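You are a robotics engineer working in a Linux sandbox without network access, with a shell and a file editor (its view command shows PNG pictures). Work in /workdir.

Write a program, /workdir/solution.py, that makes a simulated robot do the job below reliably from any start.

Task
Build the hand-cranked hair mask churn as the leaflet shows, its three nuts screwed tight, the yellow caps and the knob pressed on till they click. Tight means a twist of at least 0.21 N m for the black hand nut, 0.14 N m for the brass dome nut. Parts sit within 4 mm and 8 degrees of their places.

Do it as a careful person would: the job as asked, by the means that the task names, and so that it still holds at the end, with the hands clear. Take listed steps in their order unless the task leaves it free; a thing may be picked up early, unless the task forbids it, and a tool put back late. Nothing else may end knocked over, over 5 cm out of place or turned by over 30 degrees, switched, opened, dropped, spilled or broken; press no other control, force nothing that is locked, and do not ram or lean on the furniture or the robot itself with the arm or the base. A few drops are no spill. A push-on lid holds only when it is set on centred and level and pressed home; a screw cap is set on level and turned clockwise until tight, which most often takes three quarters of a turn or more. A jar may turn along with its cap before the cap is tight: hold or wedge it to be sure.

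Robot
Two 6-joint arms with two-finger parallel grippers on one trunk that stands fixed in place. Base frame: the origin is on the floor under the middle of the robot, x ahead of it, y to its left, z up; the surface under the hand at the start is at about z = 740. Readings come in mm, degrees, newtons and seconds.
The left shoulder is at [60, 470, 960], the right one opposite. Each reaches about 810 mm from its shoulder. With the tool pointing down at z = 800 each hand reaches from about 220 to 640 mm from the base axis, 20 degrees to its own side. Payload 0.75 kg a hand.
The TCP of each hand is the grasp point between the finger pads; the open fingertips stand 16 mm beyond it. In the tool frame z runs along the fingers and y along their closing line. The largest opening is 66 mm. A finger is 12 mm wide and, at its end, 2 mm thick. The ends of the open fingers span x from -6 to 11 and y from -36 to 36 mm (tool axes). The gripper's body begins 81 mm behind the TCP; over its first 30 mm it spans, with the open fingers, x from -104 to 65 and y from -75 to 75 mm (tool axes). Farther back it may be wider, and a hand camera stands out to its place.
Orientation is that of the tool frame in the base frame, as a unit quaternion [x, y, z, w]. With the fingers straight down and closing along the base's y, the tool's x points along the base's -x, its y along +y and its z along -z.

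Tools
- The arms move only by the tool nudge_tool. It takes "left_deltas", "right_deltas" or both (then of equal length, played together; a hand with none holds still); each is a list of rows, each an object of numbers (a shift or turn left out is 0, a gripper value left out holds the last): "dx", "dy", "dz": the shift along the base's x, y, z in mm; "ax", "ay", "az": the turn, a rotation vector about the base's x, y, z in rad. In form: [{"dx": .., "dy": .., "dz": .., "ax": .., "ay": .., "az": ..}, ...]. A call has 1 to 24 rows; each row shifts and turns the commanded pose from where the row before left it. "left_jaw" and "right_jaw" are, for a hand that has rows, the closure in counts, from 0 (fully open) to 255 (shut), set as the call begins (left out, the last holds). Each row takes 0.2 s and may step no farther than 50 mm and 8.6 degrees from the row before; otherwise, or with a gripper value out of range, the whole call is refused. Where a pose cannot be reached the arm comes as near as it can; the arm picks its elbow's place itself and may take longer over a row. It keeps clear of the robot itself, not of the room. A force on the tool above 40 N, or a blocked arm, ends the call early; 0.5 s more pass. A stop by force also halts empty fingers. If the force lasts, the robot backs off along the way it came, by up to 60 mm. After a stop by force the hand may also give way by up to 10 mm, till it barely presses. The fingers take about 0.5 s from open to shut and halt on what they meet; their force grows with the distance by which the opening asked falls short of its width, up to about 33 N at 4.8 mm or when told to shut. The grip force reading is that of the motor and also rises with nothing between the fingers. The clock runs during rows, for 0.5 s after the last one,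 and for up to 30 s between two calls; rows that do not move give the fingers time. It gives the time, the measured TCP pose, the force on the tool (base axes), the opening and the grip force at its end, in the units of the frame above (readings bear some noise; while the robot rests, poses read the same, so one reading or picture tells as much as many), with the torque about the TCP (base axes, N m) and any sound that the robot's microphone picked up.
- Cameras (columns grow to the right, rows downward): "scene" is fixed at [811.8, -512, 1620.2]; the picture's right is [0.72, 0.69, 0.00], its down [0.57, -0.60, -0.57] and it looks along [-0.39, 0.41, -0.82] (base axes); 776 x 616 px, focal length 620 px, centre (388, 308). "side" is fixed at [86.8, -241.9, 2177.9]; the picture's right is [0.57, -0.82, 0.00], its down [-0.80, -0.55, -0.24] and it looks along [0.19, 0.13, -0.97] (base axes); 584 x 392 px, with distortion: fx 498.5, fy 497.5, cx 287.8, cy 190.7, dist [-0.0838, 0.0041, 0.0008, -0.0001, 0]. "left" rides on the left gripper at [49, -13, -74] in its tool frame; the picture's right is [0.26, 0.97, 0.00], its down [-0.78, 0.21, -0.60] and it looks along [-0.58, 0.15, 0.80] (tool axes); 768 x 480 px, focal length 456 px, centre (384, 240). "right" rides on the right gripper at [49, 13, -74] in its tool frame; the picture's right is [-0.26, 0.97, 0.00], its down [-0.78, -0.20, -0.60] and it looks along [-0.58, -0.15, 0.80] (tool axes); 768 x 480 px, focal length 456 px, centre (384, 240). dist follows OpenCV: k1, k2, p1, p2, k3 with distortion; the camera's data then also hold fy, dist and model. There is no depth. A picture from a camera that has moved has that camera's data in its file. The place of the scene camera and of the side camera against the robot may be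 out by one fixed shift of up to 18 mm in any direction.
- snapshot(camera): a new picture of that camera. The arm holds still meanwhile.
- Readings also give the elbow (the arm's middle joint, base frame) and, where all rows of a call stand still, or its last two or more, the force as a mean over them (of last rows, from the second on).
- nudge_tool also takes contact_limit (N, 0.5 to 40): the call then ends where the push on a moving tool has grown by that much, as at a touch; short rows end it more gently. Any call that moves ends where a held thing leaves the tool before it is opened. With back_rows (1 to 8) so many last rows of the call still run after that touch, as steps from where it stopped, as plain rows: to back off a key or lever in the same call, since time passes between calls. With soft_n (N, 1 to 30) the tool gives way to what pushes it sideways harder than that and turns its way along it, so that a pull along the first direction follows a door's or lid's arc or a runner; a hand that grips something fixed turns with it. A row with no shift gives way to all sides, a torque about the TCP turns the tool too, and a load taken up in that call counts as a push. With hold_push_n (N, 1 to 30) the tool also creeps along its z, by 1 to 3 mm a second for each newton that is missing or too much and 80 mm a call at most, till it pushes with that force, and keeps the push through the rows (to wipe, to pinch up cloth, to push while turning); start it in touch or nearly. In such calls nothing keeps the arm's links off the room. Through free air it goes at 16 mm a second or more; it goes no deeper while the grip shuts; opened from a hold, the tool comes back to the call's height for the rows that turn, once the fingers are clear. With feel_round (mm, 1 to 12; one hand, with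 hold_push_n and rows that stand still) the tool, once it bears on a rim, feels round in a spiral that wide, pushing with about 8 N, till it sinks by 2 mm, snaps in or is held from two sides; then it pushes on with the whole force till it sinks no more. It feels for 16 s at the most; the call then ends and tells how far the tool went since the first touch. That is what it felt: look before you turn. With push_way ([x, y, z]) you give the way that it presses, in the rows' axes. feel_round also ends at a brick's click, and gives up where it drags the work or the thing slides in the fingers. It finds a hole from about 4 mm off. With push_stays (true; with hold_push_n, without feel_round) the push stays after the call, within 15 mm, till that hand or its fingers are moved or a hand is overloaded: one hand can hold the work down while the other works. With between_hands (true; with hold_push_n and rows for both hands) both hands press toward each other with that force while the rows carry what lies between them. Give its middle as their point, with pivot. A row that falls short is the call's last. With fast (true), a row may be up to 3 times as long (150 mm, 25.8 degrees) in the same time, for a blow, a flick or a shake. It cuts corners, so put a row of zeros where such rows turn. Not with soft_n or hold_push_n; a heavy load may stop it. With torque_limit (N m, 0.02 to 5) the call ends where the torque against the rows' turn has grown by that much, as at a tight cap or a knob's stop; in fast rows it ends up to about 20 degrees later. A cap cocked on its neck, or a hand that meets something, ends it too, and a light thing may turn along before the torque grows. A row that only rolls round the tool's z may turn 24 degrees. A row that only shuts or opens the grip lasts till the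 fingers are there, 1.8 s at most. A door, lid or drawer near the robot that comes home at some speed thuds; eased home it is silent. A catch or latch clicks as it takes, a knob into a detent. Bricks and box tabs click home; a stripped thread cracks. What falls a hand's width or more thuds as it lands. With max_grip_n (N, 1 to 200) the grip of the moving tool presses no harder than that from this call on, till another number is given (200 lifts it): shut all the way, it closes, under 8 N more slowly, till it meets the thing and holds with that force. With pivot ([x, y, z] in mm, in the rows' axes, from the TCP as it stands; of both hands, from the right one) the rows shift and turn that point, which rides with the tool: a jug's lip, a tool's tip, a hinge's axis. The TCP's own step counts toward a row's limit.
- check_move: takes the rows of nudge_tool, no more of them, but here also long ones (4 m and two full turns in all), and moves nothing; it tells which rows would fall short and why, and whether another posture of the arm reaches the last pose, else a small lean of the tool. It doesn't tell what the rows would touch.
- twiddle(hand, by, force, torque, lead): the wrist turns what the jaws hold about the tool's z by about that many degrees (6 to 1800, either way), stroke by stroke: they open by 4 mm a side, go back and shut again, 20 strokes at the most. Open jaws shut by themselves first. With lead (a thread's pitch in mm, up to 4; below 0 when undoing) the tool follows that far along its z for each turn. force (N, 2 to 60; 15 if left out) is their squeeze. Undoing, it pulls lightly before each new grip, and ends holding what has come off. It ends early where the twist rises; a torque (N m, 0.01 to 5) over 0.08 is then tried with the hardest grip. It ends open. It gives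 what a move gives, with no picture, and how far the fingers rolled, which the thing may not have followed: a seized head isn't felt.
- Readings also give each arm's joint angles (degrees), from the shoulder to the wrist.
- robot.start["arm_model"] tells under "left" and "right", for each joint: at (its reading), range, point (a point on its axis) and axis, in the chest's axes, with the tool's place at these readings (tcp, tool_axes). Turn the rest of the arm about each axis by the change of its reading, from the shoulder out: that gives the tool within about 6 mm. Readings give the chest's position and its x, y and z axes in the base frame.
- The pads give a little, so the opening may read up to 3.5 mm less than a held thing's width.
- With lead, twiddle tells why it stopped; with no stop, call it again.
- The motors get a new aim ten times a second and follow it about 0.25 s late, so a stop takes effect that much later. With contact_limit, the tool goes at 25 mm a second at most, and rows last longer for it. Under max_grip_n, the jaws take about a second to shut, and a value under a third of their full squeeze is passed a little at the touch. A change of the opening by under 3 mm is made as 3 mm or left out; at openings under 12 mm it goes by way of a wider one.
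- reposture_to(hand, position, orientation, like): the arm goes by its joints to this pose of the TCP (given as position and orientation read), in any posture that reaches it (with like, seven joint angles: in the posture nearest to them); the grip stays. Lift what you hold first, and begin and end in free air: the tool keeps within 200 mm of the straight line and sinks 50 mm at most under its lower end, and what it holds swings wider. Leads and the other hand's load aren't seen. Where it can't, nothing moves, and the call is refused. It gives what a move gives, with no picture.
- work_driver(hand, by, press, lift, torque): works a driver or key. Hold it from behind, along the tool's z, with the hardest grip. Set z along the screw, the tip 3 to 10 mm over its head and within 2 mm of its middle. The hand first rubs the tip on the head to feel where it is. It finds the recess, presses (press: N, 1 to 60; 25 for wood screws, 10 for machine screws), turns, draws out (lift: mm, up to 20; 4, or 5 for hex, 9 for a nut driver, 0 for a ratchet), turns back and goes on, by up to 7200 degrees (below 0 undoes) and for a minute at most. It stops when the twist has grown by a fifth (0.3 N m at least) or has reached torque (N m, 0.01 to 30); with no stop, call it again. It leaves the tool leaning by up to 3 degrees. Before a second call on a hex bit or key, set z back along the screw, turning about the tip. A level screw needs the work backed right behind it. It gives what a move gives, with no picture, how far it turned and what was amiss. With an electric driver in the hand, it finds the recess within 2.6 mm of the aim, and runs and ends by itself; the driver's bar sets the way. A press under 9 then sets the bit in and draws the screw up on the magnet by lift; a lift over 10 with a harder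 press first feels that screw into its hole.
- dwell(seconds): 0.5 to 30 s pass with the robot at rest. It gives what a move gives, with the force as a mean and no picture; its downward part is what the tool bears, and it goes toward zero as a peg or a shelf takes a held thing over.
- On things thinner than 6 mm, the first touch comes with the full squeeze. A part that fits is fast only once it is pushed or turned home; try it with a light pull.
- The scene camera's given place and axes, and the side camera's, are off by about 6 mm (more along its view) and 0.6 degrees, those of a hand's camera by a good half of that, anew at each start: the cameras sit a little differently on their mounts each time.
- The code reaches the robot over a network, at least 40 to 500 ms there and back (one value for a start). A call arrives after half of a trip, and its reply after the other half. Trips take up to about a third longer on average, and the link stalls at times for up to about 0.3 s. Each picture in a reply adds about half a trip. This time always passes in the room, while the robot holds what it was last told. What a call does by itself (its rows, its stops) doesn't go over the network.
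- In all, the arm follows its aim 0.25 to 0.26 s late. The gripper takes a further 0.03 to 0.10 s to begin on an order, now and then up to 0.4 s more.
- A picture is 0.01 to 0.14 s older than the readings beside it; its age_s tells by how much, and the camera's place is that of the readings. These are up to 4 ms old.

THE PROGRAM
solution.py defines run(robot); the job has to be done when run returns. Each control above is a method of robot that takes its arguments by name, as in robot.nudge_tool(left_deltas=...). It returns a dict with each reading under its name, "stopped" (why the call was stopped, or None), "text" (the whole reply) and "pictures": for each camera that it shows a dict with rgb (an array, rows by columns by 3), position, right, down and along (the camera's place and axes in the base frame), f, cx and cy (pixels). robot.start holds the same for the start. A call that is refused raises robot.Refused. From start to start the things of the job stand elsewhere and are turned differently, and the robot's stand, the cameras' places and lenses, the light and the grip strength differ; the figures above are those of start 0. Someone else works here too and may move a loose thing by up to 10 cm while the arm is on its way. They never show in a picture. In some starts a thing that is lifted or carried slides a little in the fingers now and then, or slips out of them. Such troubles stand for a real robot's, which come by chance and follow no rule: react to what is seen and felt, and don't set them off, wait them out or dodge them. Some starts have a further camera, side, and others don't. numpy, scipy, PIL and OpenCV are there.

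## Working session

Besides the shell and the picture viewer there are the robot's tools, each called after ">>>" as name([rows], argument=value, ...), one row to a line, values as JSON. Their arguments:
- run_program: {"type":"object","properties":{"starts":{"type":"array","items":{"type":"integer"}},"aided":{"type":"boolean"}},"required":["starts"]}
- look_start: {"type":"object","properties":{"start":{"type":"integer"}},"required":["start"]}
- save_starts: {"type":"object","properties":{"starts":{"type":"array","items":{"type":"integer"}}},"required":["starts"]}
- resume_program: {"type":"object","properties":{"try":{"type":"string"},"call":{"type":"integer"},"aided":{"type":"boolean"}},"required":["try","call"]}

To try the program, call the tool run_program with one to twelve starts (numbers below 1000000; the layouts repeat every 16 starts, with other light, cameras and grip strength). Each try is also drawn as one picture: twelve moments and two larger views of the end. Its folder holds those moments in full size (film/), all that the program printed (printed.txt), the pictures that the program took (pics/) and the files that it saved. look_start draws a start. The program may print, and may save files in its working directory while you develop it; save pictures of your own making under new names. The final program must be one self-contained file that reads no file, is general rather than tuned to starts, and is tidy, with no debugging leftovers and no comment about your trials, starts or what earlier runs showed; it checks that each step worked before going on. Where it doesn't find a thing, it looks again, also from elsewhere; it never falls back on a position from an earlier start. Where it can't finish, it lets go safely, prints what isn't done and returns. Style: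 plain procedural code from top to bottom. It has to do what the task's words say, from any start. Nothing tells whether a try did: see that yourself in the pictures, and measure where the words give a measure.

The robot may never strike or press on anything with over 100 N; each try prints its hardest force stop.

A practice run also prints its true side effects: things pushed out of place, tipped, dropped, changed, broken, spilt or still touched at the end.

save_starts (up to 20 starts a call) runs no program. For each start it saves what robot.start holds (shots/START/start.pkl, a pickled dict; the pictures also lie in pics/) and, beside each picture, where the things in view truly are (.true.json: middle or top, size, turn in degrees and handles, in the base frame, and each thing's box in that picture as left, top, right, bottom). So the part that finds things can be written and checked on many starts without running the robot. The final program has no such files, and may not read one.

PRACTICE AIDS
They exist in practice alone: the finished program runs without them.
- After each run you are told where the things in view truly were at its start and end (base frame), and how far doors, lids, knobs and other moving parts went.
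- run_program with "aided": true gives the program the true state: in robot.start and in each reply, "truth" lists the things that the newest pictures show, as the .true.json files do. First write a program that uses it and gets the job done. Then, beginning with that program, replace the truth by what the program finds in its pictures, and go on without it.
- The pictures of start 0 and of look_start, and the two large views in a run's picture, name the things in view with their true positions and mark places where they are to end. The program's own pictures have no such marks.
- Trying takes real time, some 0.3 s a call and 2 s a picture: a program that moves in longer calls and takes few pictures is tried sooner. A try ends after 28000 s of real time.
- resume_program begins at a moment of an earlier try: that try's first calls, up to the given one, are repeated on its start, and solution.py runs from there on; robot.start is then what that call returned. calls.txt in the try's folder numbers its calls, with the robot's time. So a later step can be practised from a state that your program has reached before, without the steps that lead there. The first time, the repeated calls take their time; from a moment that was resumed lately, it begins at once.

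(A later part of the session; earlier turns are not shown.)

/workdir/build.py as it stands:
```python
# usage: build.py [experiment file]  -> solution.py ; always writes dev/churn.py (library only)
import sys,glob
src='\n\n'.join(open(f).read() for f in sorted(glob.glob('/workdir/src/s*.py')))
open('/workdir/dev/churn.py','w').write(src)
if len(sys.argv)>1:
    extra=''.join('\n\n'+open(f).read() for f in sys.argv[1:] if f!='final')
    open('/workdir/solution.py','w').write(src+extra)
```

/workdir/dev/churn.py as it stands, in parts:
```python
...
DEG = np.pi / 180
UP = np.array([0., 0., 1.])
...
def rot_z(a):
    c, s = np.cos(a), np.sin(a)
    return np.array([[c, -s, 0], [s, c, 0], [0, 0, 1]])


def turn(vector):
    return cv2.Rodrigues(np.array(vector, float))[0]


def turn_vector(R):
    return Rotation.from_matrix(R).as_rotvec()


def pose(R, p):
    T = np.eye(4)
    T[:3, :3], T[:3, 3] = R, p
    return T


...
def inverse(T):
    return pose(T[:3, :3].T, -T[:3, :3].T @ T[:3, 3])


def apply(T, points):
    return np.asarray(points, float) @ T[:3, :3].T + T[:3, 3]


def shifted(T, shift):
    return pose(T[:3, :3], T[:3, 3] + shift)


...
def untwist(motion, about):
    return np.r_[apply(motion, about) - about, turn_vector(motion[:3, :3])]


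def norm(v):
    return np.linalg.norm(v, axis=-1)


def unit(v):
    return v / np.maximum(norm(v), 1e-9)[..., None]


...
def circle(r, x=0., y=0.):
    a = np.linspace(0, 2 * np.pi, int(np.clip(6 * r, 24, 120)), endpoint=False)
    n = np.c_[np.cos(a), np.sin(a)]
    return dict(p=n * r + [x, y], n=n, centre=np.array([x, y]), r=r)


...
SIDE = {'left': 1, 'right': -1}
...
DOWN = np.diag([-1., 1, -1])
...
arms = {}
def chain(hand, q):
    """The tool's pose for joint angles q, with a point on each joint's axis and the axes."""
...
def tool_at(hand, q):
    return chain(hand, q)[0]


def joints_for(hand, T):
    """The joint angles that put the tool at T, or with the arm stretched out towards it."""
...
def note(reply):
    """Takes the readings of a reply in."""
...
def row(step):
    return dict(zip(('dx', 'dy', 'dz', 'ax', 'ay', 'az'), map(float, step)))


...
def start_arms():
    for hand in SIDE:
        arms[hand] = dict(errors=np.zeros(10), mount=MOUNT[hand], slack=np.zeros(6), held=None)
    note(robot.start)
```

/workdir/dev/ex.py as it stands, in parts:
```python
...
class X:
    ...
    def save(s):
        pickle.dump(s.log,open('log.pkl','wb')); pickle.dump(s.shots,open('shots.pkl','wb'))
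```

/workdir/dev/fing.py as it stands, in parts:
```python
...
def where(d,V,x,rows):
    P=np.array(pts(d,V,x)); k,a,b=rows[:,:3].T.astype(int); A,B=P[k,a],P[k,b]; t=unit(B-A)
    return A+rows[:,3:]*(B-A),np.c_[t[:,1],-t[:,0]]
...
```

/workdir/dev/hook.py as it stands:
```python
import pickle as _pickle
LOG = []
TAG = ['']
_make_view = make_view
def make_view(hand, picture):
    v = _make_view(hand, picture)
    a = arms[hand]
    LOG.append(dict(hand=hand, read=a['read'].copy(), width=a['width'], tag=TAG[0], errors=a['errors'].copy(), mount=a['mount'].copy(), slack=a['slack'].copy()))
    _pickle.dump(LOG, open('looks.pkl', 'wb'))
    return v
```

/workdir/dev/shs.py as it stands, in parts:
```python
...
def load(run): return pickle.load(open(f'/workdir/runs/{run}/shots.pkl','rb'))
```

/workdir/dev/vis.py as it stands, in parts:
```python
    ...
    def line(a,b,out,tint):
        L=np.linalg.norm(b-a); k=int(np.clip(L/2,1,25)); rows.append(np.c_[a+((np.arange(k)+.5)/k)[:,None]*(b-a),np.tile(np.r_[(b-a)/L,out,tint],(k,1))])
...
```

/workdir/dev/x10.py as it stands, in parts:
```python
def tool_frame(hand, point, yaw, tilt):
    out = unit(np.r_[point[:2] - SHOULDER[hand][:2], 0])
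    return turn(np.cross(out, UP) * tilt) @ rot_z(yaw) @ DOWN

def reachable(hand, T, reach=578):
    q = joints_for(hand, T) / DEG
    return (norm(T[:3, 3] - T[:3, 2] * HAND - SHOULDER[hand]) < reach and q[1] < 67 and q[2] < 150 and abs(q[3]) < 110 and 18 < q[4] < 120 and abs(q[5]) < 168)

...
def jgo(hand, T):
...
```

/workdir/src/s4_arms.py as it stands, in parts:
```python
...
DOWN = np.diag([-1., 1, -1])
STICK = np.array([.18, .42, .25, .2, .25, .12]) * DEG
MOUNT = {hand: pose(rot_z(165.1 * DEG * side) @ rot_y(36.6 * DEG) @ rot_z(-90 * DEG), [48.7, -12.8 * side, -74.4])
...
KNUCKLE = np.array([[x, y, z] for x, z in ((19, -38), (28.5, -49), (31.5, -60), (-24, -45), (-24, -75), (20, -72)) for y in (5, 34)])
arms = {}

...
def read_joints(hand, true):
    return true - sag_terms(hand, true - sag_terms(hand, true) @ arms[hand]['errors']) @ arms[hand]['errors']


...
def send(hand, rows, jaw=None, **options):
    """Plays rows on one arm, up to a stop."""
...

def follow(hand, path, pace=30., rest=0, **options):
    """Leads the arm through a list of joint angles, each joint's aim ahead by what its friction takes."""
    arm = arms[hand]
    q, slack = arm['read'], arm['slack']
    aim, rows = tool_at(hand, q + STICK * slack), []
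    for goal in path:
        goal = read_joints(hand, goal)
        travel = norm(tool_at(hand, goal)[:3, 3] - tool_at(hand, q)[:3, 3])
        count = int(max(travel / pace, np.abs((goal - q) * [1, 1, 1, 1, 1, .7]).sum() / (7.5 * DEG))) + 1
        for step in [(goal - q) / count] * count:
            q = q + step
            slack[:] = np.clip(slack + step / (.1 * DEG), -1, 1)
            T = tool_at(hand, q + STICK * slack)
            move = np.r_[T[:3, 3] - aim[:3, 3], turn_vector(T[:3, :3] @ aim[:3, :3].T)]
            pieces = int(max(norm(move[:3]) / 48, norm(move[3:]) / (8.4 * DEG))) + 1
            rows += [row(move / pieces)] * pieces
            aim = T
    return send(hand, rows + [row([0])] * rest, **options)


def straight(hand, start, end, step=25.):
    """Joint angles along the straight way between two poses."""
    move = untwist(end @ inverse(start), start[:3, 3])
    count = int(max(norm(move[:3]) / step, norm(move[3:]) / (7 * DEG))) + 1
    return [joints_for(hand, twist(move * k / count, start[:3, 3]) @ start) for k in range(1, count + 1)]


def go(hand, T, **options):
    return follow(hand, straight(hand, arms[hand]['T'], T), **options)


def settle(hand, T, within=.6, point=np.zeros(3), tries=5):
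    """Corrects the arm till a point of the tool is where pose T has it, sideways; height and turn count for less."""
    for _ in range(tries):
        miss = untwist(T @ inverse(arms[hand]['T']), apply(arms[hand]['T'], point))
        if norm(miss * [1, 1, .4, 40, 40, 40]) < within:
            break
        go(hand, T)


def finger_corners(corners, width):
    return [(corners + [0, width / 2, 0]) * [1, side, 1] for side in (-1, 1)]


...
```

```bash
cd /workdir; export OMP_NUM_THREADS=1; python3 - <<'E'
import sys,pickle; sys.path.insert(0,'dev')
from churn import *
np.set_printoptions(linewidth=220,formatter={'float':lambda v:'%5.2f'%v})
L=pickle.load(open('runs/009_start1/log.pkl','rb'))
for tag in ('same','near','dither','rest'):
    E=np.array([np.r_[l[2][:3,3]-l[1][:3,3],(joints_for('right',l[2])-joints_for('right',l[1]))/DEG] for l in L if l[0]==tag])
    print(tag,E.mean(0),'sd',E.std(0))
    if tag in('same','rest'): print(E)
for ax in range(3):
    P=np.array([l[2][:3,3] for l in L if l[0]=='step%d'%ax]); print(ax); print((P-P[0]).T.round(1).tolist().__str__().replace(' ','').replace('],','\n'))
E
```

```text
same [-1.86 -2.44 -4.08 -0.27 -0.01  0.64  0.79  0.20 -0.18] sd [ 0.79  0.74  1.55  0.08  0.06  0.24  0.17  0.24  0.21]
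[[-0.20 -1.00 -2.00 -0.30 -0.03  0.41  0.81 -0.19 -0.17]
 [-1.10 -1.80 -2.00 -0.27 -0.08  0.43  0.75  0.15 -0.23]
 [-1.80 -2.40 -4.00 -0.32 -0.02  0.65  0.95  0.17 -0.19]
 [-2.70 -3.20 -5.00 -0.23 -0.06  0.87  0.71  0.28 -0.16]
 [-2.50 -2.40 -3.60 -0.16  0.02  0.47  0.60  0.50  0.05]
 [-2.10 -2.50 -4.20 -0.17 -0.01  0.65  0.52  0.25  0.17]
 [-2.00 -3.60 -7.10 -0.41  0.00  1.16  1.05 -0.12 -0.57]
 [-2.50 -2.60 -4.70 -0.27  0.12  0.47  0.90  0.53 -0.35]]
near [-1.94 -2.41 -5.28 -0.26  0.20  0.45  0.77  0.39 -0.12] sd [ 0.34  0.60  2.18  0.06  0.18  0.27  0.10  0.17  0.17]
dither [-0.68 -0.74 -5.94 -0.21  0.45  0.19  0.68  0.01 -0.30] sd [ 0.41  0.40  1.64  0.05  0.14  0.17  0.08  0.20  0.13]
rest [-1.37  0.51 -6.85 -0.09  0.71 -0.12  0.72  0.17  0.09] sd [ 0.11  0.12  0.14  0.01  0.04  0.09  0.00  0.06  0.01]
[[-1.22  0.71 -6.58 -0.09  0.77 -0.29  0.72  0.28  0.09]
 [-1.32  0.61 -6.78 -0.09  0.74 -0.19  0.72  0.21  0.09]
 [-1.32  0.51 -6.88 -0.10  0.72 -0.14  0.72  0.18  0.08]
 [-1.32  0.41 -6.88 -0.10  0.70 -0.10  0.72  0.16  0.07]
 [-1.52  0.41 -6.98 -0.09  0.67 -0.02  0.72  0.11  0.09]
 [-1.52  0.41 -6.98 -0.09  0.67 -0.02  0.72  0.11  0.09]]
0
[[0.0,0.0,0.0,0.0,0.0,0.4,0.5,0.5,0.8,1.2,1.8,1.9,1.9,2.6,2.7,3.3,3.4,4.3,4.8,5.3,5.4,5.4,5.5,5.6,5.6,5.7,5.6,5.6,5.6,5.5,5.5,5.3,5.2,4.6,4.6,4.5,3.0,2.2,2.2,2.1,1.8,1.6,0.6,-0.1,-0.1,-0.6,-0.5,-1.1
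[0.0,0.0,0.0,0.0,0.0,0.4,0.4,0.4,0.1,0.0,0.8,0.9,0.9,0.5,0.5,0.1,0.2,-0.1,-0.1,0.3,0.3,0.4,0.4,0.4,0.5,0.5,0.5,0.4,0.4,0.4,0.3,0.4,-0.1,-0.6,-0.7,-0.7,0.1,-0.7,-0.7,-0.8,-0.5,-0.4,-1.0,-0.7,-0.7,-0.6,-0.5,-0.4
[0.0,0.0,0.1,0.2,0.2,1.5,1.6,1.7,2.0,2.2,4.6,4.7,4.7,5.0,5.1,5.8,5.8,5.5,6.0,5.4,5.5,5.6,5.6,5.7,5.7,5.7,5.6,5.4,5.3,5.1,5.0,4.6,3.5,1.9,1.7,1.7,0.2,-2.9,-3.0,-2.9,-2.9,-2.6,-4.6,-5.6,-5.6,-6.0,-5.9,-6.6]]
1
[[0.0,-0.6,-0.6,-0.6,-0.8,-0.2,-0.1,-0.3,-1.0,-1.0,-0.9,-0.5,-0.4,-0.4,-1.0,-0.9,-0.5,-1.3,-1.1,-1.1,-1.1,-0.4,-1.2,-1.2,-1.2,-1.2,-1.2,-1.6,-1.7,-1.7,-1.7,-2.2,-2.2,-1.6,-1.4,-1.5,-2.2,-2.2,-2.3,-1.9,-1.9,-1.7,-1.7,-1.5,-1.5,-1.7,-1.7,-1.5
[0.0,0.4,0.5,0.5,0.5,0.9,1.0,1.1,2.2,2.3,2.4,2.9,3.0,3.1,3.9,4.0,5.0,5.6,5.9,6.0,6.1,7.1,7.8,7.8,7.8,7.8,7.8,7.0,7.0,6.9,6.8,6.4,6.3,5.3,5.1,5.1,4.4,4.3,4.3,2.5,2.5,2.3,2.2,2.0,2.1,1.1,1.0,0.7
[0.0,0.2,0.4,0.6,0.8,2.0,2.3,2.6,3.4,3.6,3.9,6.4,6.7,6.9,6.9,7.1,10.6,10.4,11.3,11.4,11.5,12.1,12.1,12.1,12.1,12.0,11.9,9.9,9.7,9.6,9.5,7.3,7.2,6.8,6.8,6.7,3.8,3.8,3.8,1.7,1.9,2.0,2.1,2.2,2.3,1.0,1.0,1.0]]
2
[[0.0,0.0,0.1,0.1,0.1,0.1,0.1,0.1,-0.3,-0.3,-0.3,-0.3,-0.3,-0.6,-0.8,-0.7,-0.7,-0.6,-0.6,-0.6,-0.7,-0.9,-0.8,-0.5,-0.5,-0.4,-0.5,-0.4,-0.4,-0.4,0.0,0.0,0.0,0.4,0.4,0.2,0.1,0.0,0.0,0.0,0.0,0.3,0.3,0.3,0.3,0.3,0.8,0.6
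[0.0,0.0,-0.4,-0.5,-0.5,-0.6,-0.8,-0.9,-1.3,-1.3,-1.3,-1.3,-1.3,-1.6,-1.8,-1.8,-1.7,-1.7,-1.8,-1.8,-1.9,-1.9,-1.8,-1.8,-1.7,-1.7,-1.7,-1.7,-1.6,-1.5,-1.1,-1.1,-1.1,-0.5,-0.5,-0.9,-0.9,-1.4,-1.4,-1.5,-1.5,-1.1,-1.1,-1.2,-1.1,-1.1,-0.7,-0.6
[0.0,0.1,0.2,0.3,0.5,0.6,0.9,1.1,1.1,1.4,1.8,2.1,2.3,2.4,2.8,3.2,4.3,4.7,4.9,5.1,5.3,6.1,6.5,6.9,7.2,7.4,7.7,7.9,8.1,8.2,8.3,8.3,8.3,8.7,8.7,6.9,6.9,6.0,5.9,5.9,6.0,6.1,6.1,6.1,6.1,6.1,6.2,5.7]]
```

```bash
cd /workdir; cat > dev/x12.py <<'E'
import pickle
def run(r):
    global robot
    robot = r
    start_arms(); L=[]
    rd=lambda rep,h: pose(Rotation.from_quat(rep[h+'_orientation']).as_matrix(),rep[h+'_position'])
    cmd={h:rd(r.start,h) for h in SIDE}
    def to(Ts,tag,rest=0,**kw):
        n=max(int(max(norm(m[:3])/40,norm(m[3:])/.13))+1 for m in [untwist(Ts[h]@inverse(cmd[h]),cmd[h][:3,3]) for h in SIDE])
        rep=note(r.nudge_tool(**{h+'_deltas':[row(untwist(Ts[h]@inverse(cmd[h]),cmd[h][:3,3])/n)]*n+[row([0])]*rest for h in SIDE}))
        cmd.update(Ts); L.append((tag,{h:(joints_for(h,cmd[h]),arms[h]['read'].copy(),arms[h]['force']) for h in SIDE}))
    rng=np.random.default_rng(0)
    T0={'right':pose(turn(np.cross(unit(np.array([440,330,0.])),UP)*.3)@rot_z(.5)@DOWN,[500,-130,930]),'left':pose(rot_z(-1.5)@DOWN,[420,180,950])}
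    to(T0,'init',2); q0={h:joints_for(h,T0[h]) for h in SIDE}; bias={h:q0[h]-arms[h]['read'] for h in SIDE}
    A=np.array([.5,1.3,.8,.8,.8,.7])*DEG
    for k in range(150):
        Ts={}
        for h in SIDE:
            q=arms[h]['read']; Ts[h]=tool_at(h,q+bias[h]+A*np.clip(rng.uniform(-1,1,6)+.4*(q0[h]-q)/DEG,-1.2,1.2))
        to(Ts,'rand')
    pickle.dump(L,open('log.pkl','wb'))
E
python3 build.py dev/x12.py
cat > dev/plot.py <<'E'
import numpy as np, cv2
def scatter(x,y,xl,yl,title='',w=300,h=240,c=None):
    im=np.full((h,w,3),255,'u1'); X=lambda v:int((v-xl[0])/(xl[1]-xl[0])*w); Y=lambda v:int(h-(v-yl[0])/(yl[1]-yl[0])*h)
    for g in np.arange(-5,5,.25):
        cv2.line(im,(X(g),0),(X(g),h),(120,)*3 if g==0 else (225,)*3); cv2.line(im,(0,Y(g)),(w,Y(g)),(120,)*3 if g==0 else (225,)*3)
    for i,(a,b) in enumerate(zip(x,y)): cv2.circle(im,(X(a),Y(b)),2,(200,0,0) if c is None or c[i] else (0,0,220),-1)
    cv2.putText(im,title,(3,14),0,.45,(0,0,0)); im[:,-1]=0; im[-1]=0; return im
E
```

```text
(no output)
```

>>> run_program(starts=[1,2])

```text
start 1: the program ran to its end; ended at 130 s after 151 calls; force stops 0; side effects: none; picture: runs/010_start1/film.png
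truly, at the start (base frame, mm): churn base middle [493.0, 10.0, 808.0], turned -90.0 degrees; enamel pot middle [550.0, 232.0, 783.0], turned -90.0 degrees; pivot bar middle [435.0, 402.0, 768.0], turned -178.0 degrees; wire paddle middle [447.0, 187.0, 800.0], turned -49.0 degrees; black sleeve middle [408.0, 360.0, 789.0], turned -90.0 degrees; brass bush middle [369.0, 225.0, 755.0], turned 34.0 degrees; small gear middle [587.0, -359.0, 754.0], turned 159.0 degrees; wire paddle middle [615.0, 427.0, 792.0], turned -40.0 degrees; black sleeve middle [343.0, 360.0, 789.0], turned -90.0 degrees; brass bush middle [417.0, 298.0, 755.0], turned 119.0 degrees; small gear middle [457.0, -399.0, 752.0], turned -47.0 degrees; green bridge middle [353.0, 10.0, 791.0], turned -90.0 degrees; steel collar middle [484.0, -195.0, 752.0], turned 77.0 degrees; big gear middle [583.0, -204.0, 770.0], turned 151.0 degrees; crank arm middle [403.0, -195.0, 761.0], turned -90.0 degrees; yellow shaft cap middle [324.0, -403.0, 749.0], turned -4.0 degrees
truly, at the end (base frame, mm): churn base middle [493.0, 10.0, 808.0], turned -90.0 degrees; enamel pot middle [550.0, 232.0, 783.0], turned -90.0 degrees; pivot bar middle [435.0, 402.0, 768.0], turned -178.0 degrees; wire paddle middle [447.0, 187.0, 800.0], turned -49.0 degrees; black sleeve middle [408.0, 360.0, 789.0], turned -90.0 degrees; brass bush middle [369.0, 225.0, 755.0], turned 34.0 degrees; small gear middle [587.0, -359.0, 754.0], turned 159.0 degrees; wire paddle middle [615.0, 427.0, 792.0], turned -40.0 degrees; black sleeve middle [343.0, 360.0, 789.0], turned -90.0 degrees; brass bush middle [417.0, 298.0, 755.0], turned 119.0 degrees; small gear middle [457.0, -399.0, 752.0], turned -47.0 degrees; green bridge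 middle [353.0, 10.0, 791.0], turned -90.0 degrees; steel collar middle [484.0, -195.0, 752.0], turned 77.0 degrees; big gear middle [583.0, -204.0, 770.0], turned 151.0 degrees; crank arm middle [403.0, -195.0, 761.0], turned -90.0 degrees; yellow shaft cap middle [324.0, -403.0, 749.0], turned -4.0 degrees

start 2: the program ran to its end; ended at 161 s after 151 calls; force stops 0; side effects: none; picture: runs/010_start2/film.png
truly, at the start (base frame, mm): churn base middle [493.0, 10.0, 808.0], turned -90.0 degrees; enamel pot middle [564.0, 219.0, 783.0], turned -155.0 degrees; pivot bar middle [603.0, 408.0, 768.0], turned 16.0 degrees; wire paddle middle [341.0, 165.0, 800.0], turned -2.0 degrees; black sleeve middle [408.0, 360.0, 789.0], turned -90.0 degrees; brass bush middle [325.0, 224.0, 755.0], turned -72.0 degrees; small gear middle [483.0, -288.0, 754.0], turned -128.0 degrees; wire paddle middle [341.0, 441.0, 792.0], turned -174.0 degrees; black sleeve middle [343.0, 360.0, 789.0], turned -90.0 degrees; brass bush middle [551.0, 354.0, 755.0], turned 180.0 degrees; small gear middle [624.0, -389.0, 752.0], turned -6.0 degrees; green bridge middle [353.0, 10.0, 791.0], turned -90.0 degrees; steel collar middle [295.0, -35.0, 751.0], turned -144.0 degrees; big gear middle [522.0, -204.0, 770.0], turned -94.0 degrees; crank arm middle [403.0, -195.0, 761.0], turned -90.0 degrees; yellow shaft cap middle [534.0, -417.0, 747.0], turned -21.0 degrees
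truly, at the end (base frame, mm): churn base middle [493.0, 10.0, 808.0], turned -90.0 degrees; enamel pot middle [564.0, 219.0, 783.0], turned -155.0 degrees; pivot bar middle [603.0, 408.0, 768.0], turned 16.0 degrees; wire paddle middle [341.0, 165.0, 800.0], turned -2.0 degrees; black sleeve middle [408.0, 360.0, 789.0], turned -90.0 degrees; brass bush middle [325.0, 224.0, 755.0], turned -72.0 degrees; small gear middle [483.0, -288.0, 754.0], turned -128.0 degrees; wire paddle middle [341.0, 441.0, 792.0], turned -174.0 degrees; black sleeve middle [343.0, 360.0, 789.0], turned -90.0 degrees; brass bush middle [551.0, 354.0, 755.0], turned 180.0 degrees; small gear middle [624.0, -389.0, 752.0], turned -6.0 degrees; green bridge middle [353.0, 10.0, 791.0], turned -90.0 degrees; steel collar middle [295.0, -35.0, 751.0], turned -144.0 degrees; big gear middle [522.0, -204.0, 770.0], turned -94.0 degrees; crank arm middle [403.0, -195.0, 761.0], turned -90.0 degrees; yellow shaft cap middle [534.0, -417.0, 747.0], turned -21.0 degrees
```

```bash
cd /workdir; export OMP_NUM_THREADS=1; python3 - <<'E'
import sys,pickle; sys.path.insert(0,'dev')
from plot import *
from PIL import Image
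rows=[]
for s in (1,2):
  L=pickle.load(open(f'runs/010_start{s}/log.pkl','rb'))
  for h in ('right','left'):
    C=np.degrees([l[1][h][0] for l in L]); Q=np.degrees([l[1][h][1] for l in L])
    off=C[1:]-Q[:-1]; dq=np.diff(Q,axis=0); dc=np.diff(C,axis=0)
    rows.append(np.hstack([scatter(off[:,j],dq[:,j],(-1.8,1.8),(-1.2,1.2),f'{s} {h} q{j}',w=260,h=220,c=dc[:,j]>0) for j in range(6)]))
Image.fromarray(np.vstack(rows)).save('/tmp/a.png')
E
```

```text
(no output)
```

View /tmp/a.png

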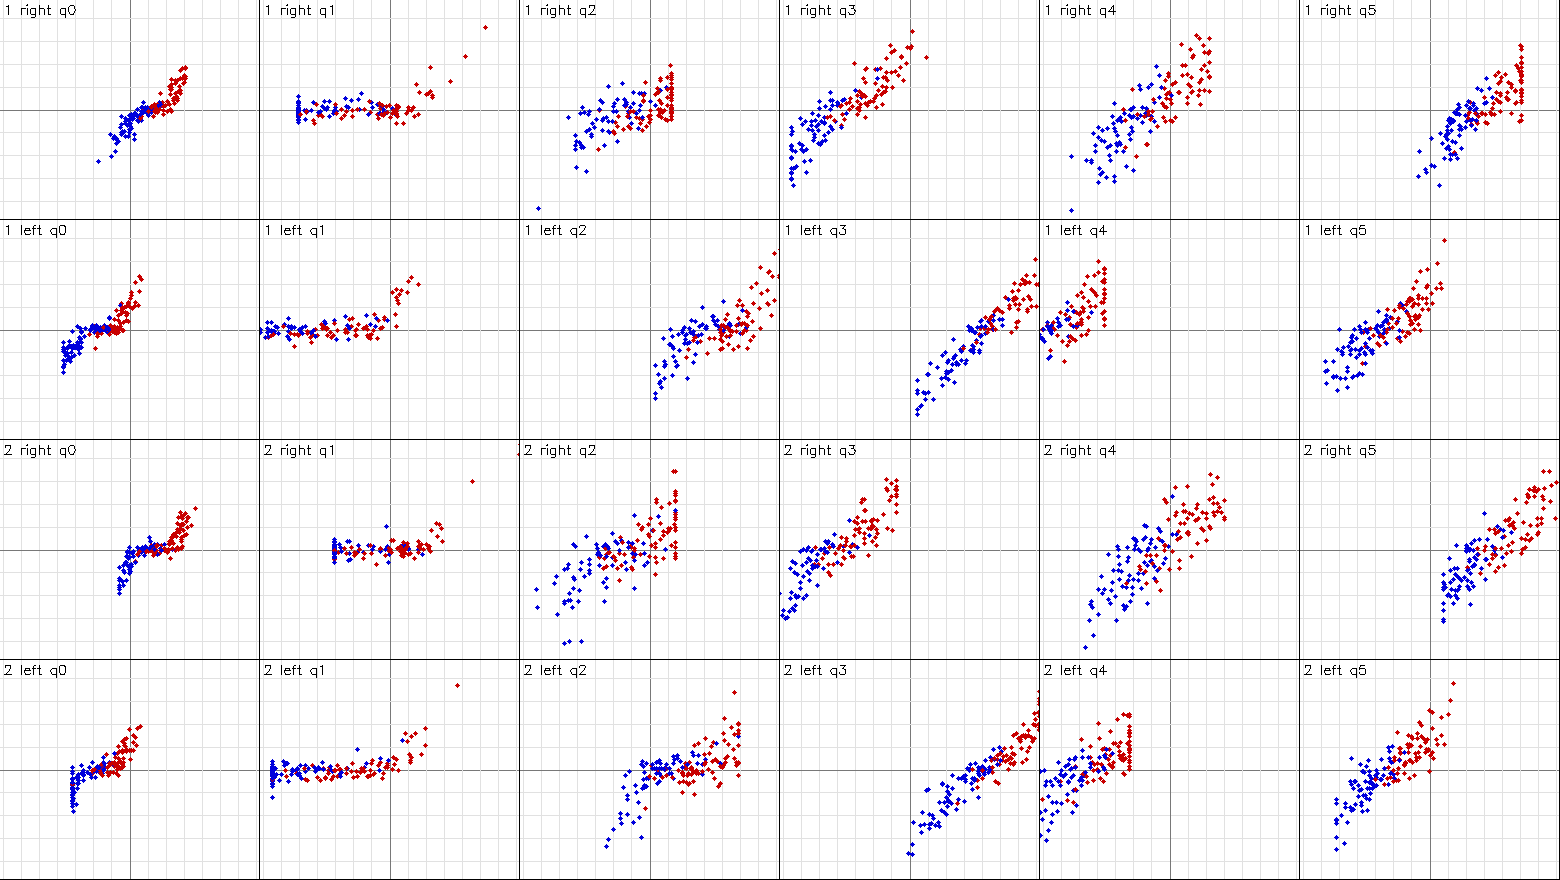

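```bash
cd /workdir; export OMP_NUM_THREADS=1; python3 - <<'E'
import sys,pickle; sys.path.insert(0,'dev')
from plot import *
np.set_printoptions(linewidth=220,formatter={'float':lambda v:'%5.2f'%v})
for s in (1,2):
  L=pickle.load(open(f'runs/010_start{s}/log.pkl','rb'))
  for h in ('right','left'):
    C=np.degrees([l[1][h][0] for l in L]); Q=np.degrees([l[1][h][1] for l in L])
    off=(C[1:]-Q[:-1])[1:]; poff=(C[:-1]-Q[:-1])[1:]; dq=np.diff(Q,axis=0)[1:]; aim=C[2:]
    for j in (0,2,3,4,5):
        o=off[:,j]-np.median(off[:,j]); A=np.c_[np.ones(len(o)),o,o*abs(o)]; r0=dq[:,j]-A@np.linalg.lstsq(A,dq[:,j],rcond=None)[0]
        B=np.c_[A,poff[:,j],np.delete(off,j,1)]; x=np.linalg.lstsq(B,dq[:,j],rcond=None)[0]; r=dq[:,j]-B@x
        st=np.arange(.06,1.2,.001); pw=np.abs(np.exp(2j*np.pi*aim[:,j][None]/st[:,None])@r0)/len(r0)*2
        print(s,h,j,'sd %.3f %.3f'%(r0.std(),r.std()),x[1:],'period %.3f amp %.3f'%(st[pw.argmax()],pw.max()))
E
```

```text
1 right 0 sd 0.073 0.067 [ 0.29  0.85 -0.06  0.01 -0.01  0.05  0.03 -0.02] period 0.065 amp 0.025
1 right 2 sd 0.159 0.147 [ 0.08  0.42  0.08  0.07  0.07 -0.02  0.04  0.01] period 0.073 amp 0.061
1 right 3 sd 0.152 0.150 [ 0.54  0.17  0.08  0.01 -0.01 -0.03 -0.03  0.02] period 0.097 amp 0.057
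1 right 4 sd 0.203 0.192 [ 0.67 -0.08  0.17 -0.01 -0.08 -0.01 -0.00 -0.00] period 0.142 amp 0.078
1 right 5 sd 0.164 0.160 [ 0.47  0.32  0.10  0.04  0.01  0.04  0.03  0.01] period 0.125 amp 0.070
1 left 0 sd 0.077 0.072 [-0.08  1.58  0.09 -0.00 -0.01  0.03  0.03 -0.01] period 0.141 amp 0.022
1 left 2 sd 0.153 0.147 [ 0.01  0.70  0.09  0.02  0.03 -0.03  0.03 -0.01] period 0.218 amp 0.049
1 left 3 sd 0.125 0.122 [ 0.72  0.07 -0.03 -0.05  0.01  0.02 -0.02  0.00] period 0.060 amp 0.042
1 left 4 sd 0.166 0.158 [ 0.48  0.29  0.10 -0.08 -0.04 -0.03  0.04  0.03] period 0.091 amp 0.057
1 left 5 sd 0.152 0.144 [ 0.46  0.28  0.15  0.09 -0.02  0.00  0.00  0.04] period 0.127 amp 0.041
2 right 0 sd 0.081 0.078 [-0.03  1.41  0.00  0.01 -0.02  0.04 -0.01  0.01] period 0.234 amp 0.025
2 right 2 sd 0.215 0.204 [ 0.34  0.21 -0.10  0.01  0.04 -0.06  0.07  0.02] period 0.086 amp 0.082
2 right 3 sd 0.156 0.149 [ 0.41  0.40  0.14 -0.09 -0.03  0.03  0.00 -0.00] period 0.397 amp 0.057
2 right 4 sd 0.215 0.211 [ 0.67 -0.06  0.07  0.03 -0.04 -0.03  0.04 -0.02] period 0.320 amp 0.084
2 right 5 sd 0.179 0.174 [ 0.54  0.26  0.06  0.10 -0.00  0.02  0.03 -0.04] period 0.313 amp 0.065
2 left 0 sd 0.084 0.081 [-0.06  1.61  0.01  0.01 -0.02  0.04  0.01 -0.02] period 0.070 amp 0.027
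2 left 2 sd 0.157 0.148 [-0.14  0.75  0.01 -0.05  0.06 -0.03  0.04  0.02] period 0.159 amp 0.056
2 left 3 sd 0.117 0.114 [ 0.39  0.41  0.12  0.01  0.01  0.01 -0.00  0.02] period 0.101 amp 0.062
2 left 4 sd 0.170 0.161 [ 0.43  0.17  0.05  0.05 -0.08  0.01  0.02  0.01] period 0.114 amp 0.077
2 left 5 sd 0.150 0.148 [ 0.40  0.41  0.03 -0.02 -0.02 -0.02 -0.00 -0.03] period 1.155 amp 0.059
```

```bash
cd /workdir; export OMP_NUM_THREADS=1; python3 - <<'E'
import sys,pickle; sys.path.insert(0,'dev')
from plot import *
from PIL import Image
np.set_printoptions(linewidth=220,formatter={'float':lambda v:'%5.3f'%v})
rows=[]
for s in (1,2):
  L=pickle.load(open(f'runs/010_start{s}/log.pkl','rb'))
  for h in ('right','left'):
    C=np.degrees([l[1][h][0] for l in L]); Q=np.degrees([l[1][h][1] for l in L]); ims=[]
    for j in (0,2,3,4,5):
        res=[]
        for D in np.arange(0,.7,.1):
            a=[C[0,j]]
            for k in range(1,len(C)):
                t=a[-1]
                for f in (1,):
                    c=C[k-1,j]+f*(C[k,j]-C[k-1,j])
                    if abs(c-t)>D: t=c
                a.append(t)
            a=np.array(a); o=a[1:]-Q[:-1,j]; o-=np.median(o); dq=np.diff(Q[:,j]); A=np.c_[np.ones(len(o)),o,o*abs(o)]; res.append((dq-A@np.linalg.lstsq(A,dq,rcond=None)[0])[1:].std())
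        if h=='right': print(s,h,j,np.array(res))
        dc=np.diff(C[:,j]); ims.append(scatter(dc,dq,(-1.5,1.5),(-1,1),f'{j} dq vs dcmd',w=300,h=200))
    rows.append(np.hstack(ims))
Image.fromarray(np.vstack(rows[:2])).save('/tmp/a.png')
E
```

```text
1 right 0 [0.073 0.073 0.081 0.100 0.137 0.156 0.160]
1 right 2 [0.159 0.157 0.157 0.157 0.162 0.171 0.173]
1 right 3 [0.152 0.152 0.156 0.171 0.185 0.210 0.235]
1 right 4 [0.203 0.204 0.206 0.216 0.227 0.234 0.245]
1 right 5 [0.164 0.165 0.164 0.173 0.183 0.212 0.234]
2 right 0 [0.081 0.082 0.084 0.092 0.122 0.145 0.149]
2 right 2 [0.214 0.214 0.214 0.219 0.223 0.230 0.248]
2 right 3 [0.156 0.158 0.163 0.170 0.174 0.213 0.237]
2 right 4 [0.215 0.217 0.221 0.224 0.225 0.245 0.274]
2 right 5 [0.179 0.180 0.189 0.186 0.220 0.234 0.267]
```

View /tmp/a.png

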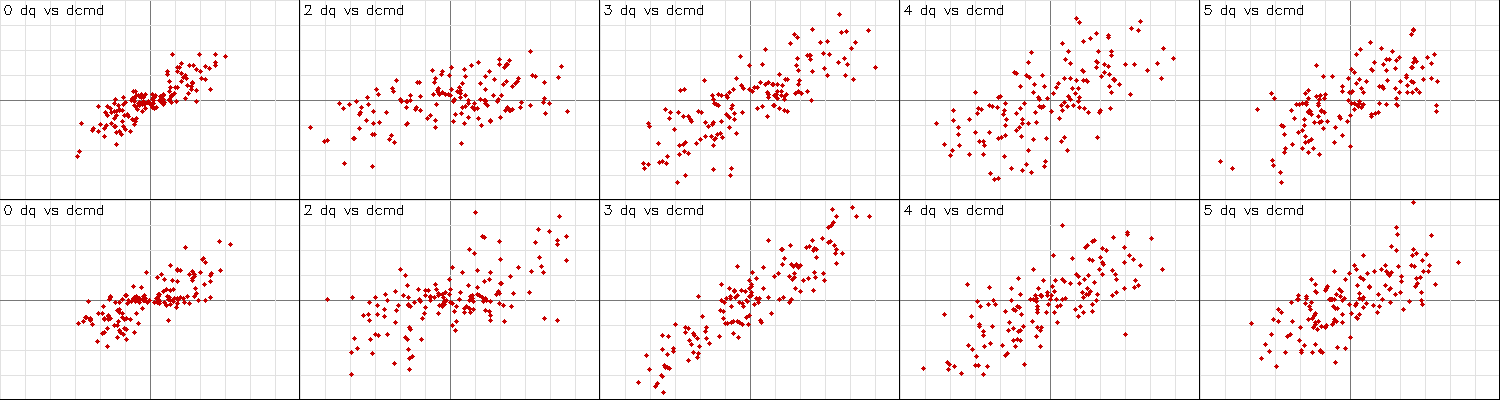

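```bash
cd /workdir; export OMP_NUM_THREADS=1; python3 - <<'E'
import sys,pickle; sys.path.insert(0,'dev')
from churn import *
np.set_printoptions(linewidth=220,formatter={'float':lambda v:'%5.2f'%v})
for s in (1,2):
  L=pickle.load(open(f'runs/010_start{s}/log.pkl','rb'))
  for h in ('right','left'):
    C=np.degrees([l[1][h][0] for l in L]); Q=np.degrees([l[1][h][1] for l in L]); R=[]
    for j in range(6):
        o=C[1:,j]-Q[:-1,j]; o-=np.median(o); dq=np.diff(Q[:,j]); A=np.c_[np.ones(len(o)),o,o*abs(o),o**2]; R.append((dq-A@np.linalg.lstsq(A,dq,rcond=None)[0])[1:])
    R=np.array(R); c=np.corrcoef(R); T,p,a=chain(h,Q[-1]*DEG); J=np.cross(a,T[:3,3]-p).T*DEG
    print(s,h,'c03 %.2f c05 %.2f c35 %.2f c12 %.2f c24 %.2f c14 %.2f'%(c[0,3],c[0,5],c[3,5],c[1,2],c[2,4],c[1,4]),'tcp sd',(J@R).std(1),'auto',np.array([np.corrcoef(r[1:],r[:-1])[0,1] for r in R]))
L=pickle.load(open('runs/009_start1/log.pkl','rb'))
Q=np.array([np.r_[joints_for('right',l[2])/DEG,joints_for('right',l[1])/DEG] for l in L if l[0]=='step1']); print((Q-Q[0])[:30])
E
```

```text
1 right c03 -0.56 c05 0.50 c35 -0.61 c12 -0.50 c24 -0.69 c14 0.34 tcp sd [ 0.52  0.60  0.79] auto [ 0.09 -0.25 -0.07  0.01 -0.12 -0.12]
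1 left c03 -0.59 c05 0.30 c35 -0.38 c12 -0.52 c24 -0.63 c14 0.36 tcp sd [ 0.54  0.53  0.72] auto [-0.04 -0.15 -0.02  0.10 -0.09 -0.04]
2 right c03 -0.49 c05 0.48 c35 -0.61 c12 -0.37 c24 -0.71 c14 0.36 tcp sd [ 0.65  0.69  1.12] auto [ 0.09 -0.09  0.22 -0.21 -0.03 -0.07]
2 left c03 -0.50 c05 0.44 c35 -0.38 c12 -0.33 c24 -0.56 c14 0.26 tcp sd [ 0.61  0.63  0.83] auto [ 0.08 -0.13  0.17 -0.14  0.08  0.01]
[[ 0.00  0.00  0.00  0.00  0.00  0.00  0.00  0.00  0.00  0.00  0.00  0.00]
 [ 0.08 -0.03  0.02 -0.02  0.01  0.08  0.02  0.07 -0.13 -0.01  0.06  0.03]
 [ 0.08 -0.02 -0.04 -0.02  0.06  0.09  0.05  0.15 -0.27 -0.02  0.12  0.05]
 [ 0.08 -0.02 -0.07 -0.02  0.09  0.09  0.07  0.22 -0.40 -0.02  0.18  0.08]
 [ 0.09 -0.21  0.26  0.01 -0.21  0.08  0.10  0.29 -0.53 -0.03  0.24  0.10]
 [ 0.10 -0.14 -0.08 -0.08 -0.04  0.23  0.12  0.37 -0.67 -0.04  0.30  0.13]
 [ 0.10 -0.11 -0.20 -0.08  0.05  0.23  0.15  0.44 -0.81 -0.05  0.36  0.16]
 [ 0.14 -0.22 -0.04 -0.16 -0.10  0.29  0.17  0.52 -0.94 -0.05  0.42  0.18]
 [ 0.24 -0.20 -0.22 -0.09 -0.00  0.38  0.19  0.59 -1.08 -0.06  0.48  0.21]
 [ 0.25 -0.18 -0.28 -0.09  0.05  0.38  0.22  0.67 -1.21 -0.07  0.55  0.23]
 [ 0.25 -0.15 -0.40 -0.10  0.13  0.38  0.24  0.74 -1.35 -0.08  0.61  0.26]
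 [ 0.27 -0.13 -0.89 -0.17  0.49  0.40  0.27  0.82 -1.49 -0.08  0.67  0.29]
 [ 0.26 -0.25 -0.71 -0.13  0.27  0.38  0.29  0.90 -1.63 -0.09  0.73  0.31]
 [ 0.27 -0.23 -0.78 -0.13  0.32  0.39  0.32  0.97 -1.77 -0.10  0.79  0.34]
 [ 0.37 -0.17 -0.88 -0.17  0.37  0.50  0.34  1.05 -1.91 -0.11  0.86  0.36]
 [ 0.37 -0.14 -0.98 -0.17  0.44  0.50  0.36  1.13 -2.05 -0.11  0.92  0.39]
 [ 0.38 -0.22 -1.45 -0.09  0.67  0.38  0.39  1.20 -2.19 -0.12  0.98  0.41]
 [ 0.48 -0.23 -1.38 -0.12  0.62  0.49  0.41  1.28 -2.33 -0.13  1.05  0.44]
 [ 0.49 -0.15 -1.71 -0.13  0.86  0.50  0.44  1.36 -2.47 -0.14  1.11  0.46]
 [ 0.49 -0.13 -1.76 -0.13  0.89  0.51  0.46  1.44 -2.61 -0.14  1.18  0.49]
 [ 0.52 -0.20 -1.64 -0.21  0.75  0.56  0.48  1.51 -2.75 -0.15  1.24  0.51]
 [ 0.57  0.05 -2.18 -0.31  0.95  0.74  0.51  1.59 -2.90 -0.16  1.31  0.54]
 [ 0.68  0.05 -2.19 -0.34  0.95  0.86  0.48  1.51 -2.75 -0.15  1.24  0.51]
 [ 0.68  0.05 -2.19 -0.34  0.95  0.86  0.46  1.44 -2.61 -0.14  1.18  0.49]
 [ 0.68  0.05 -2.19 -0.34  0.95  0.86  0.44  1.36 -2.47 -0.14  1.11  0.46]
 [ 0.66  0.14 -2.35 -0.27  1.12  0.82  0.41  1.28 -2.33 -0.13  1.05  0.44]
 [ 0.66  0.14 -2.34 -0.27  1.10  0.82  0.39  1.20 -2.19 -0.12  0.98  0.41]
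 [ 0.64  0.08 -1.87 -0.29  0.85  0.81  0.36  1.13 -2.05 -0.11  0.92  0.39]
 [ 0.65  0.07 -1.81 -0.29  0.80  0.81  0.34  1.05 -1.91 -0.11  0.86  0.36]
 [ 0.64  0.05 -1.75 -0.29  0.77  0.81  0.32  0.97 -1.77 -0.10  0.79  0.34]]
```

```bash
cd /workdir; python3 - <<'E'
import re
p='src/s4_arms.py'; s=open(p).read()
s=s.replace("STICK = np.array([.18, .42, .25, .2, .25, .12]) * DEG","STICK = np.array([.15, .6, .25, .15, .15, .15]) * DEG")
a=s.index('def follow('); b=s.index('def straight(')
s=s[:a]+'''def follow(hand, path, pace=30., rest=0, **options):
    """Leads the arm through a list of joint angles, each joint's aim ahead of it by what its friction takes."""
    arm = arms[hand]
    q, lead = arm['q'], np.zeros(6)
    aim, offset, rows = tool_at(hand, arm['read'] + arm['slack']), arm['read'] - arm['q'], []
    for goal in path:
        travel = norm(tool_at(hand, goal)[:3, 3] - tool_at(hand, q)[:3, 3])
        count = int(max(travel / pace, np.abs((goal - q) * [1, 1, 1, 1, 1, .7]).sum() / (7.5 * DEG))) + 1
        step, drift = (goal - q) / count, (read_joints(hand, goal) - goal - offset) / count * (travel > 15)
        for _ in range(count):
            q, offset, lead = q + step, offset + drift, np.clip(lead + step / (.1 * DEG), -1, 1)
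            T = tool_at(hand, q + offset + STICK * lead)
            move = np.r_[T[:3, 3] - aim[:3, 3], turn_vector(T[:3, :3] @ aim[:3, :3].T)]
            pieces = int(max(norm(move[:3]) / 48, norm(move[3:]) / (8.4 * DEG))) + 1
            rows += [row(move / pieces)] * pieces
            aim = T
    before = arm['read']
    reply = send(hand, rows + [row([0])] * rest, **options)
    if not reply['stopped']:
        behind = np.where(np.abs(arm['read'] - before) < 1.5 * DEG, q + offset - arm['read'], 0)
        arm['slack'] = np.clip(STICK * lead + behind, -1.3 * STICK, 1.3 * STICK)
    return reply


'''+s[b:]
a=s.index('def settle('); b=s.index('def finger_corners(')
s=s[:a]+'''def lowered(hand, point, z):
    """The joint angles at which the shoulder alone has brought a point of the tool to height z."""
    q = arms[hand]['q'].copy()
    for _ in range(2):
        T, points, axes = chain(hand, q)
        p = apply(T, point)
        q[1] += (z - p[2]) / np.cross(axes[1], p - points[1])[2]
    return q


def trim(hand, point, target, within=.45, tries=7):
    """Shifts the hand sideways till lowering the shoulder would bring a point of the tool onto the target."""
    for _ in range(tries):
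        T, points, axes = chain(hand, lowered(hand, point, target[2]))
        p = apply(T, point)
        miss = (target - p)[:2]
        if norm(miss) < within:
            break
        J = np.cross(axes, p - points).T
        J = (J - np.outer(J[:, 1], J[2] / J[2, 1]))[:2] * TRIM_EASE
        follow(hand, [arms[hand]['q'] + TRIM_EASE * (np.linalg.pinv(J) @ miss)])
    return norm(miss)


'''+s[b:]
s=s.replace("arms = {}","TRIM_EASE = np.array([1, 0, .5, .4, 1, 0])\narms = {}")
open(p,'w').write(s)
E
sed -n '1,/^def run/p' dev/x10.py | head -n -1 > dev/xlib.py
cat > dev/x13.py <<'E'
def run(r):
    global robot
    robot = r
    start_arms(); rng=np.random.default_rng(0)
    park = {h: pose(DOWN, [300, 400 * SIDE[h], 1040]) for h in SIDE}
    for h in ('right', 'left'): jgo(h, park[h])
    np.set_printoptions(linewidth=220,formatter={'float':lambda v:'%4.1f'%v})
    for h in SIDE:
        n=0
        while n<9:
            p=np.array([rng.uniform(380,520),SIDE[h]*rng.uniform(-40,200),950]); T=pose(tool_frame(h,p,rng.uniform(-3,3),rng.uniform(0,.5)),p)
            if not reachable(h,T): continue
            n+=1; jgo(h,shifted(T,UP*30)); go(h,T); e0=(arms[h]['T'][:3,3]-p); pt=np.array([0,0,20.]); tg=apply(arms[h]['T'],pt)+np.r_[rng.normal(0,2,2),-6]; es=[]
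            for k in range(7):
                es.append(trim(h,pt,tg,.45,1))
                if es[-1]<.45: break
            if n%2: follow(h,[lowered(h,pt,tg[2])],pace=3)
            else:
                U=tool_at(h,lowered(h,pt,tg[2])); go(h,pose(arms[h]['T'][:3,:3],apply(U,pt)-arms[h]['T'][:3,:3]@pt),pace=3)
            e1=apply(arms[h]['T'],pt)-tg; f=arms[h]['force']
            follow(h,[lowered(h,pt,tg[2]-6)],pace=3,contact_limit=6)
            print(h[0],n%2,'go',e0,'trim',np.array(es),'end',e1,'on',apply(arms[h]['T'],pt)-tg, f, arms[h]['force'])
        jgo(h,park[h])
E
python3 build.py dev/hook.py dev/xlib.py dev/x13.py
```

```text
(no output)
```

>>> run_program(starts=[4])

```text
start 4: the program ran to its end; ended at 236 s after 167 calls; force stops 0; side effects: none; picture: runs/011_start4/film.png
truly, at the start (base frame, mm): churn base middle [493.0, -40.0, 808.0], turned -90.0 degrees; enamel pot middle [553.0, 168.0, 783.0], turned -102.0 degrees; pivot bar middle [600.0, 318.0, 768.0], turned 144.0 degrees; wire paddle middle [421.0, 142.0, 800.0], turned 93.0 degrees; black sleeve middle [408.0, 310.0, 789.0], turned -90.0 degrees; brass bush middle [291.0, 220.0, 751.0], turned 152.0 degrees; small gear middle [443.0, -384.0, 754.0], turned -26.0 degrees; wire paddle middle [388.0, 391.0, 792.0], turned 152.0 degrees; black sleeve middle [343.0, 310.0, 789.0], turned -90.0 degrees; brass bush middle [476.0, 296.0, 755.0], turned -22.0 degrees; small gear middle [339.0, -473.0, 746.0], turned 178.0 degrees; green bridge middle [353.0, -40.0, 791.0], turned -90.0 degrees; steel collar middle [454.0, -268.0, 752.0], turned -180.0 degrees; big gear middle [558.0, -245.0, 770.0], turned -90.0 degrees; crank arm middle [403.0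, -245.0, 761.0], turned -90.0 degrees; yellow shaft cap middle [279.0, -402.0, 749.0], turned 90.0 degrees
truly, at the end (base frame, mm): churn base middle [493.0, -40.0, 808.0], turned -90.0 degrees; enamel pot middle [553.0, 168.0, 783.0], turned -102.0 degrees; pivot bar middle [600.0, 318.0, 768.0], turned 144.0 degrees; wire paddle middle [421.0, 142.0, 800.0], turned 93.0 degrees; black sleeve middle [408.0, 310.0, 789.0], turned -90.0 degrees; brass bush middle [291.0, 220.0, 751.0], turned 152.0 degrees; small gear middle [443.0, -384.0, 754.0], turned -26.0 degrees; wire paddle middle [388.0, 391.0, 792.0], turned 152.0 degrees; black sleeve middle [343.0, 310.0, 789.0], turned -90.0 degrees; brass bush middle [476.0, 296.0, 755.0], turned -22.0 degrees; small gear middle [339.0, -473.0, 746.0], turned 178.0 degrees; green bridge middle [353.0, -40.0, 791.0], turned -90.0 degrees; steel collar middle [454.0, -268.0, 752.0], turned -180.0 degrees; big gear middle [558.0, -245.0, 770.0], turned -90.0 degrees; crank arm middle [403.0, -245.0, 761.0], turned -90.0 degrees; yellow shaft cap middle [279.0, -402.0, 749.0], turned 90.0 degrees
l 1 go [-0.2  0.2  1.9] trim [ 2.9  1.7  1.1  1.3  1.5  1.2  1.1] end [-2.0  0.1  0.1] on [-3.0  0.8 -5.3] [ 0.1  0.1  1.9] [ 1.3 -1.0  2.1]
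l 0 go [-0.7  0.4 -3.0] trim [ 1.1  1.2  0.4] end [-0.1 -0.5  1.5] on [ 0.0 -0.5 -1.8] [ 5.6 -6.2  1.4] [ 1.2 -1.0  2.5]
l 1 go [-1.4  1.7 -3.0] trim [ 0.7  0.7  0.2] end [-0.5  0.1  5.1] on [-0.2  0.0  2.9] [-0.7  0.9 -1.1] [-0.3  0.2  1.0]
l 0 go [ 0.5  0.3  0.2] trim [ 0.8  0.6  0.8  0.7  0.7  0.6  0.6] end [ 0.6  0.3  1.1] on [ 0.3  0.3 -3.5] [ 1.3 -0.6  2.4] [-0.3  0.8  2.1]
l 1 go [-0.7  0.8  3.2] trim [ 4.6  1.1  2.2  0.2] end [-0.3  0.7  1.4] on [-1.0  1.3 -5.1] [-1.7  1.7  1.6] [-1.5  0.9  1.8]
l 0 go [-0.6  1.1 -2.6] trim [ 2.7  1.0  0.7  0.6  0.6  0.6  0.5] end [-0.3  2.3 -2.1] on [-0.5  3.3 -5.2] [ 2.0 -2.7  1.8] [ 2.4 -1.9  1.4]
l 1 go [ 0.2  0.1 -3.9] trim [ 1.2  1.3  1.8  1.9  0.5  0.4] end [ 0.5  0.6  1.1] on [ 0.2  2.2 -3.3] [ 2.7 -3.6  1.5] [ 1.6 -1.7  0.9]
l 0 go [-0.2 -2.0  2.3] trim [ 1.2  0.8  0.5  1.0  0.3] end [ 0.1 -0.2  1.0] on [-0.2 -0.0 -4.9] [ 0.7 -0.6  2.4] [-1.1  0.5  1.5]
l 1 go [-0.2  0.1  3.5] trim [ 4.9  2.0  0.5  1.1  0.4] end [ 0.7 -0.0  2.4] on [ 0.1  0.5 -5.1] [-0.7  0.9  1.1] [-2.1  0.8  0.7]
r 1 go [ 0.3 -0.1  1.7] trim [ 2.7  0.5  0.5  0.5  0.4] end [ 0.9 -0.7  1.1] on [ 0.5 -0.9 -7.4] [-0.2 -0.6  1.4] [-2.1 -2.5  0.3]
r 0 go [-0.6 -0.5  2.5] trim [ 3.4  1.2  1.9  1.0  0.8  0.3] end [-0.4 -0.0  1.3] on [-0.3  0.3 -2.9] [ 0.1  0.1  2.6] [ 0.4  0.2  2.0]
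r 1 go [ 0.2  1.4  1.3] trim [ 1.2  1.0  0.7  0.6  0.6  0.7  0.7] end [-0.5 -0.8 -0.0] on [-2.0 -1.7 -6.6] [-1.4 -1.2  0.8] [ 0.5 -0.8  3.1]
r 0 go [ 0.4 -0.1 -4.9] trim [ 1.9  1.2  0.8  0.8  1.2  0.6  0.6] end [-0.3 -1.1 -0.9] on [-0.8 -1.5 -2.1] [ 3.0  3.0  2.0] [ 2.1  3.1  1.3]
r 1 go [-1.0 -1.1  1.1] trim [ 4.3  0.3] end [-0.1 -0.5  2.1] on [-0.8 -2.5 -5.1] [-0.9 -1.3  0.4] [-1.2 -0.2  1.6]
r 0 go [-0.4 -0.3  3.0] trim [ 2.6  1.1  1.0  1.1  0.9  0.4] end [ 0.5  0.6  0.2] on [ 0.1  0.8 -4.6] [ 0.3  1.0  1.9] [-1.8 -2.3  1.0]
r 1 go [-0.5  1.3  3.8] trim [ 1.2  0.7  1.0  0.9  0.7  0.4] end [-0.9 -0.4  0.8] on [-1.6 -1.1 -4.4] [-1.1 -1.2  1.6] [-0.1 -1.5  2.2]
r 0 go [-0.0  1.1  2.2] trim [ 5.2  0.6  0.9  0.9  0.9  1.6  0.7] end [-0.9 -1.1 -3.2] on [-0.8 -1.2 -4.3] [ 5.5  4.2  1.2] [ 0.7  1.5  1.5]
r 1 go [-1.0 -0.8  2.0] trim [ 1.3  1.0  0.3] end [-1.2 -0.3  0.1] on [-1.6 -0.4 -3.3] [-2.1 -2.2  0.1] [ 0.2  0.3  1.6]
```

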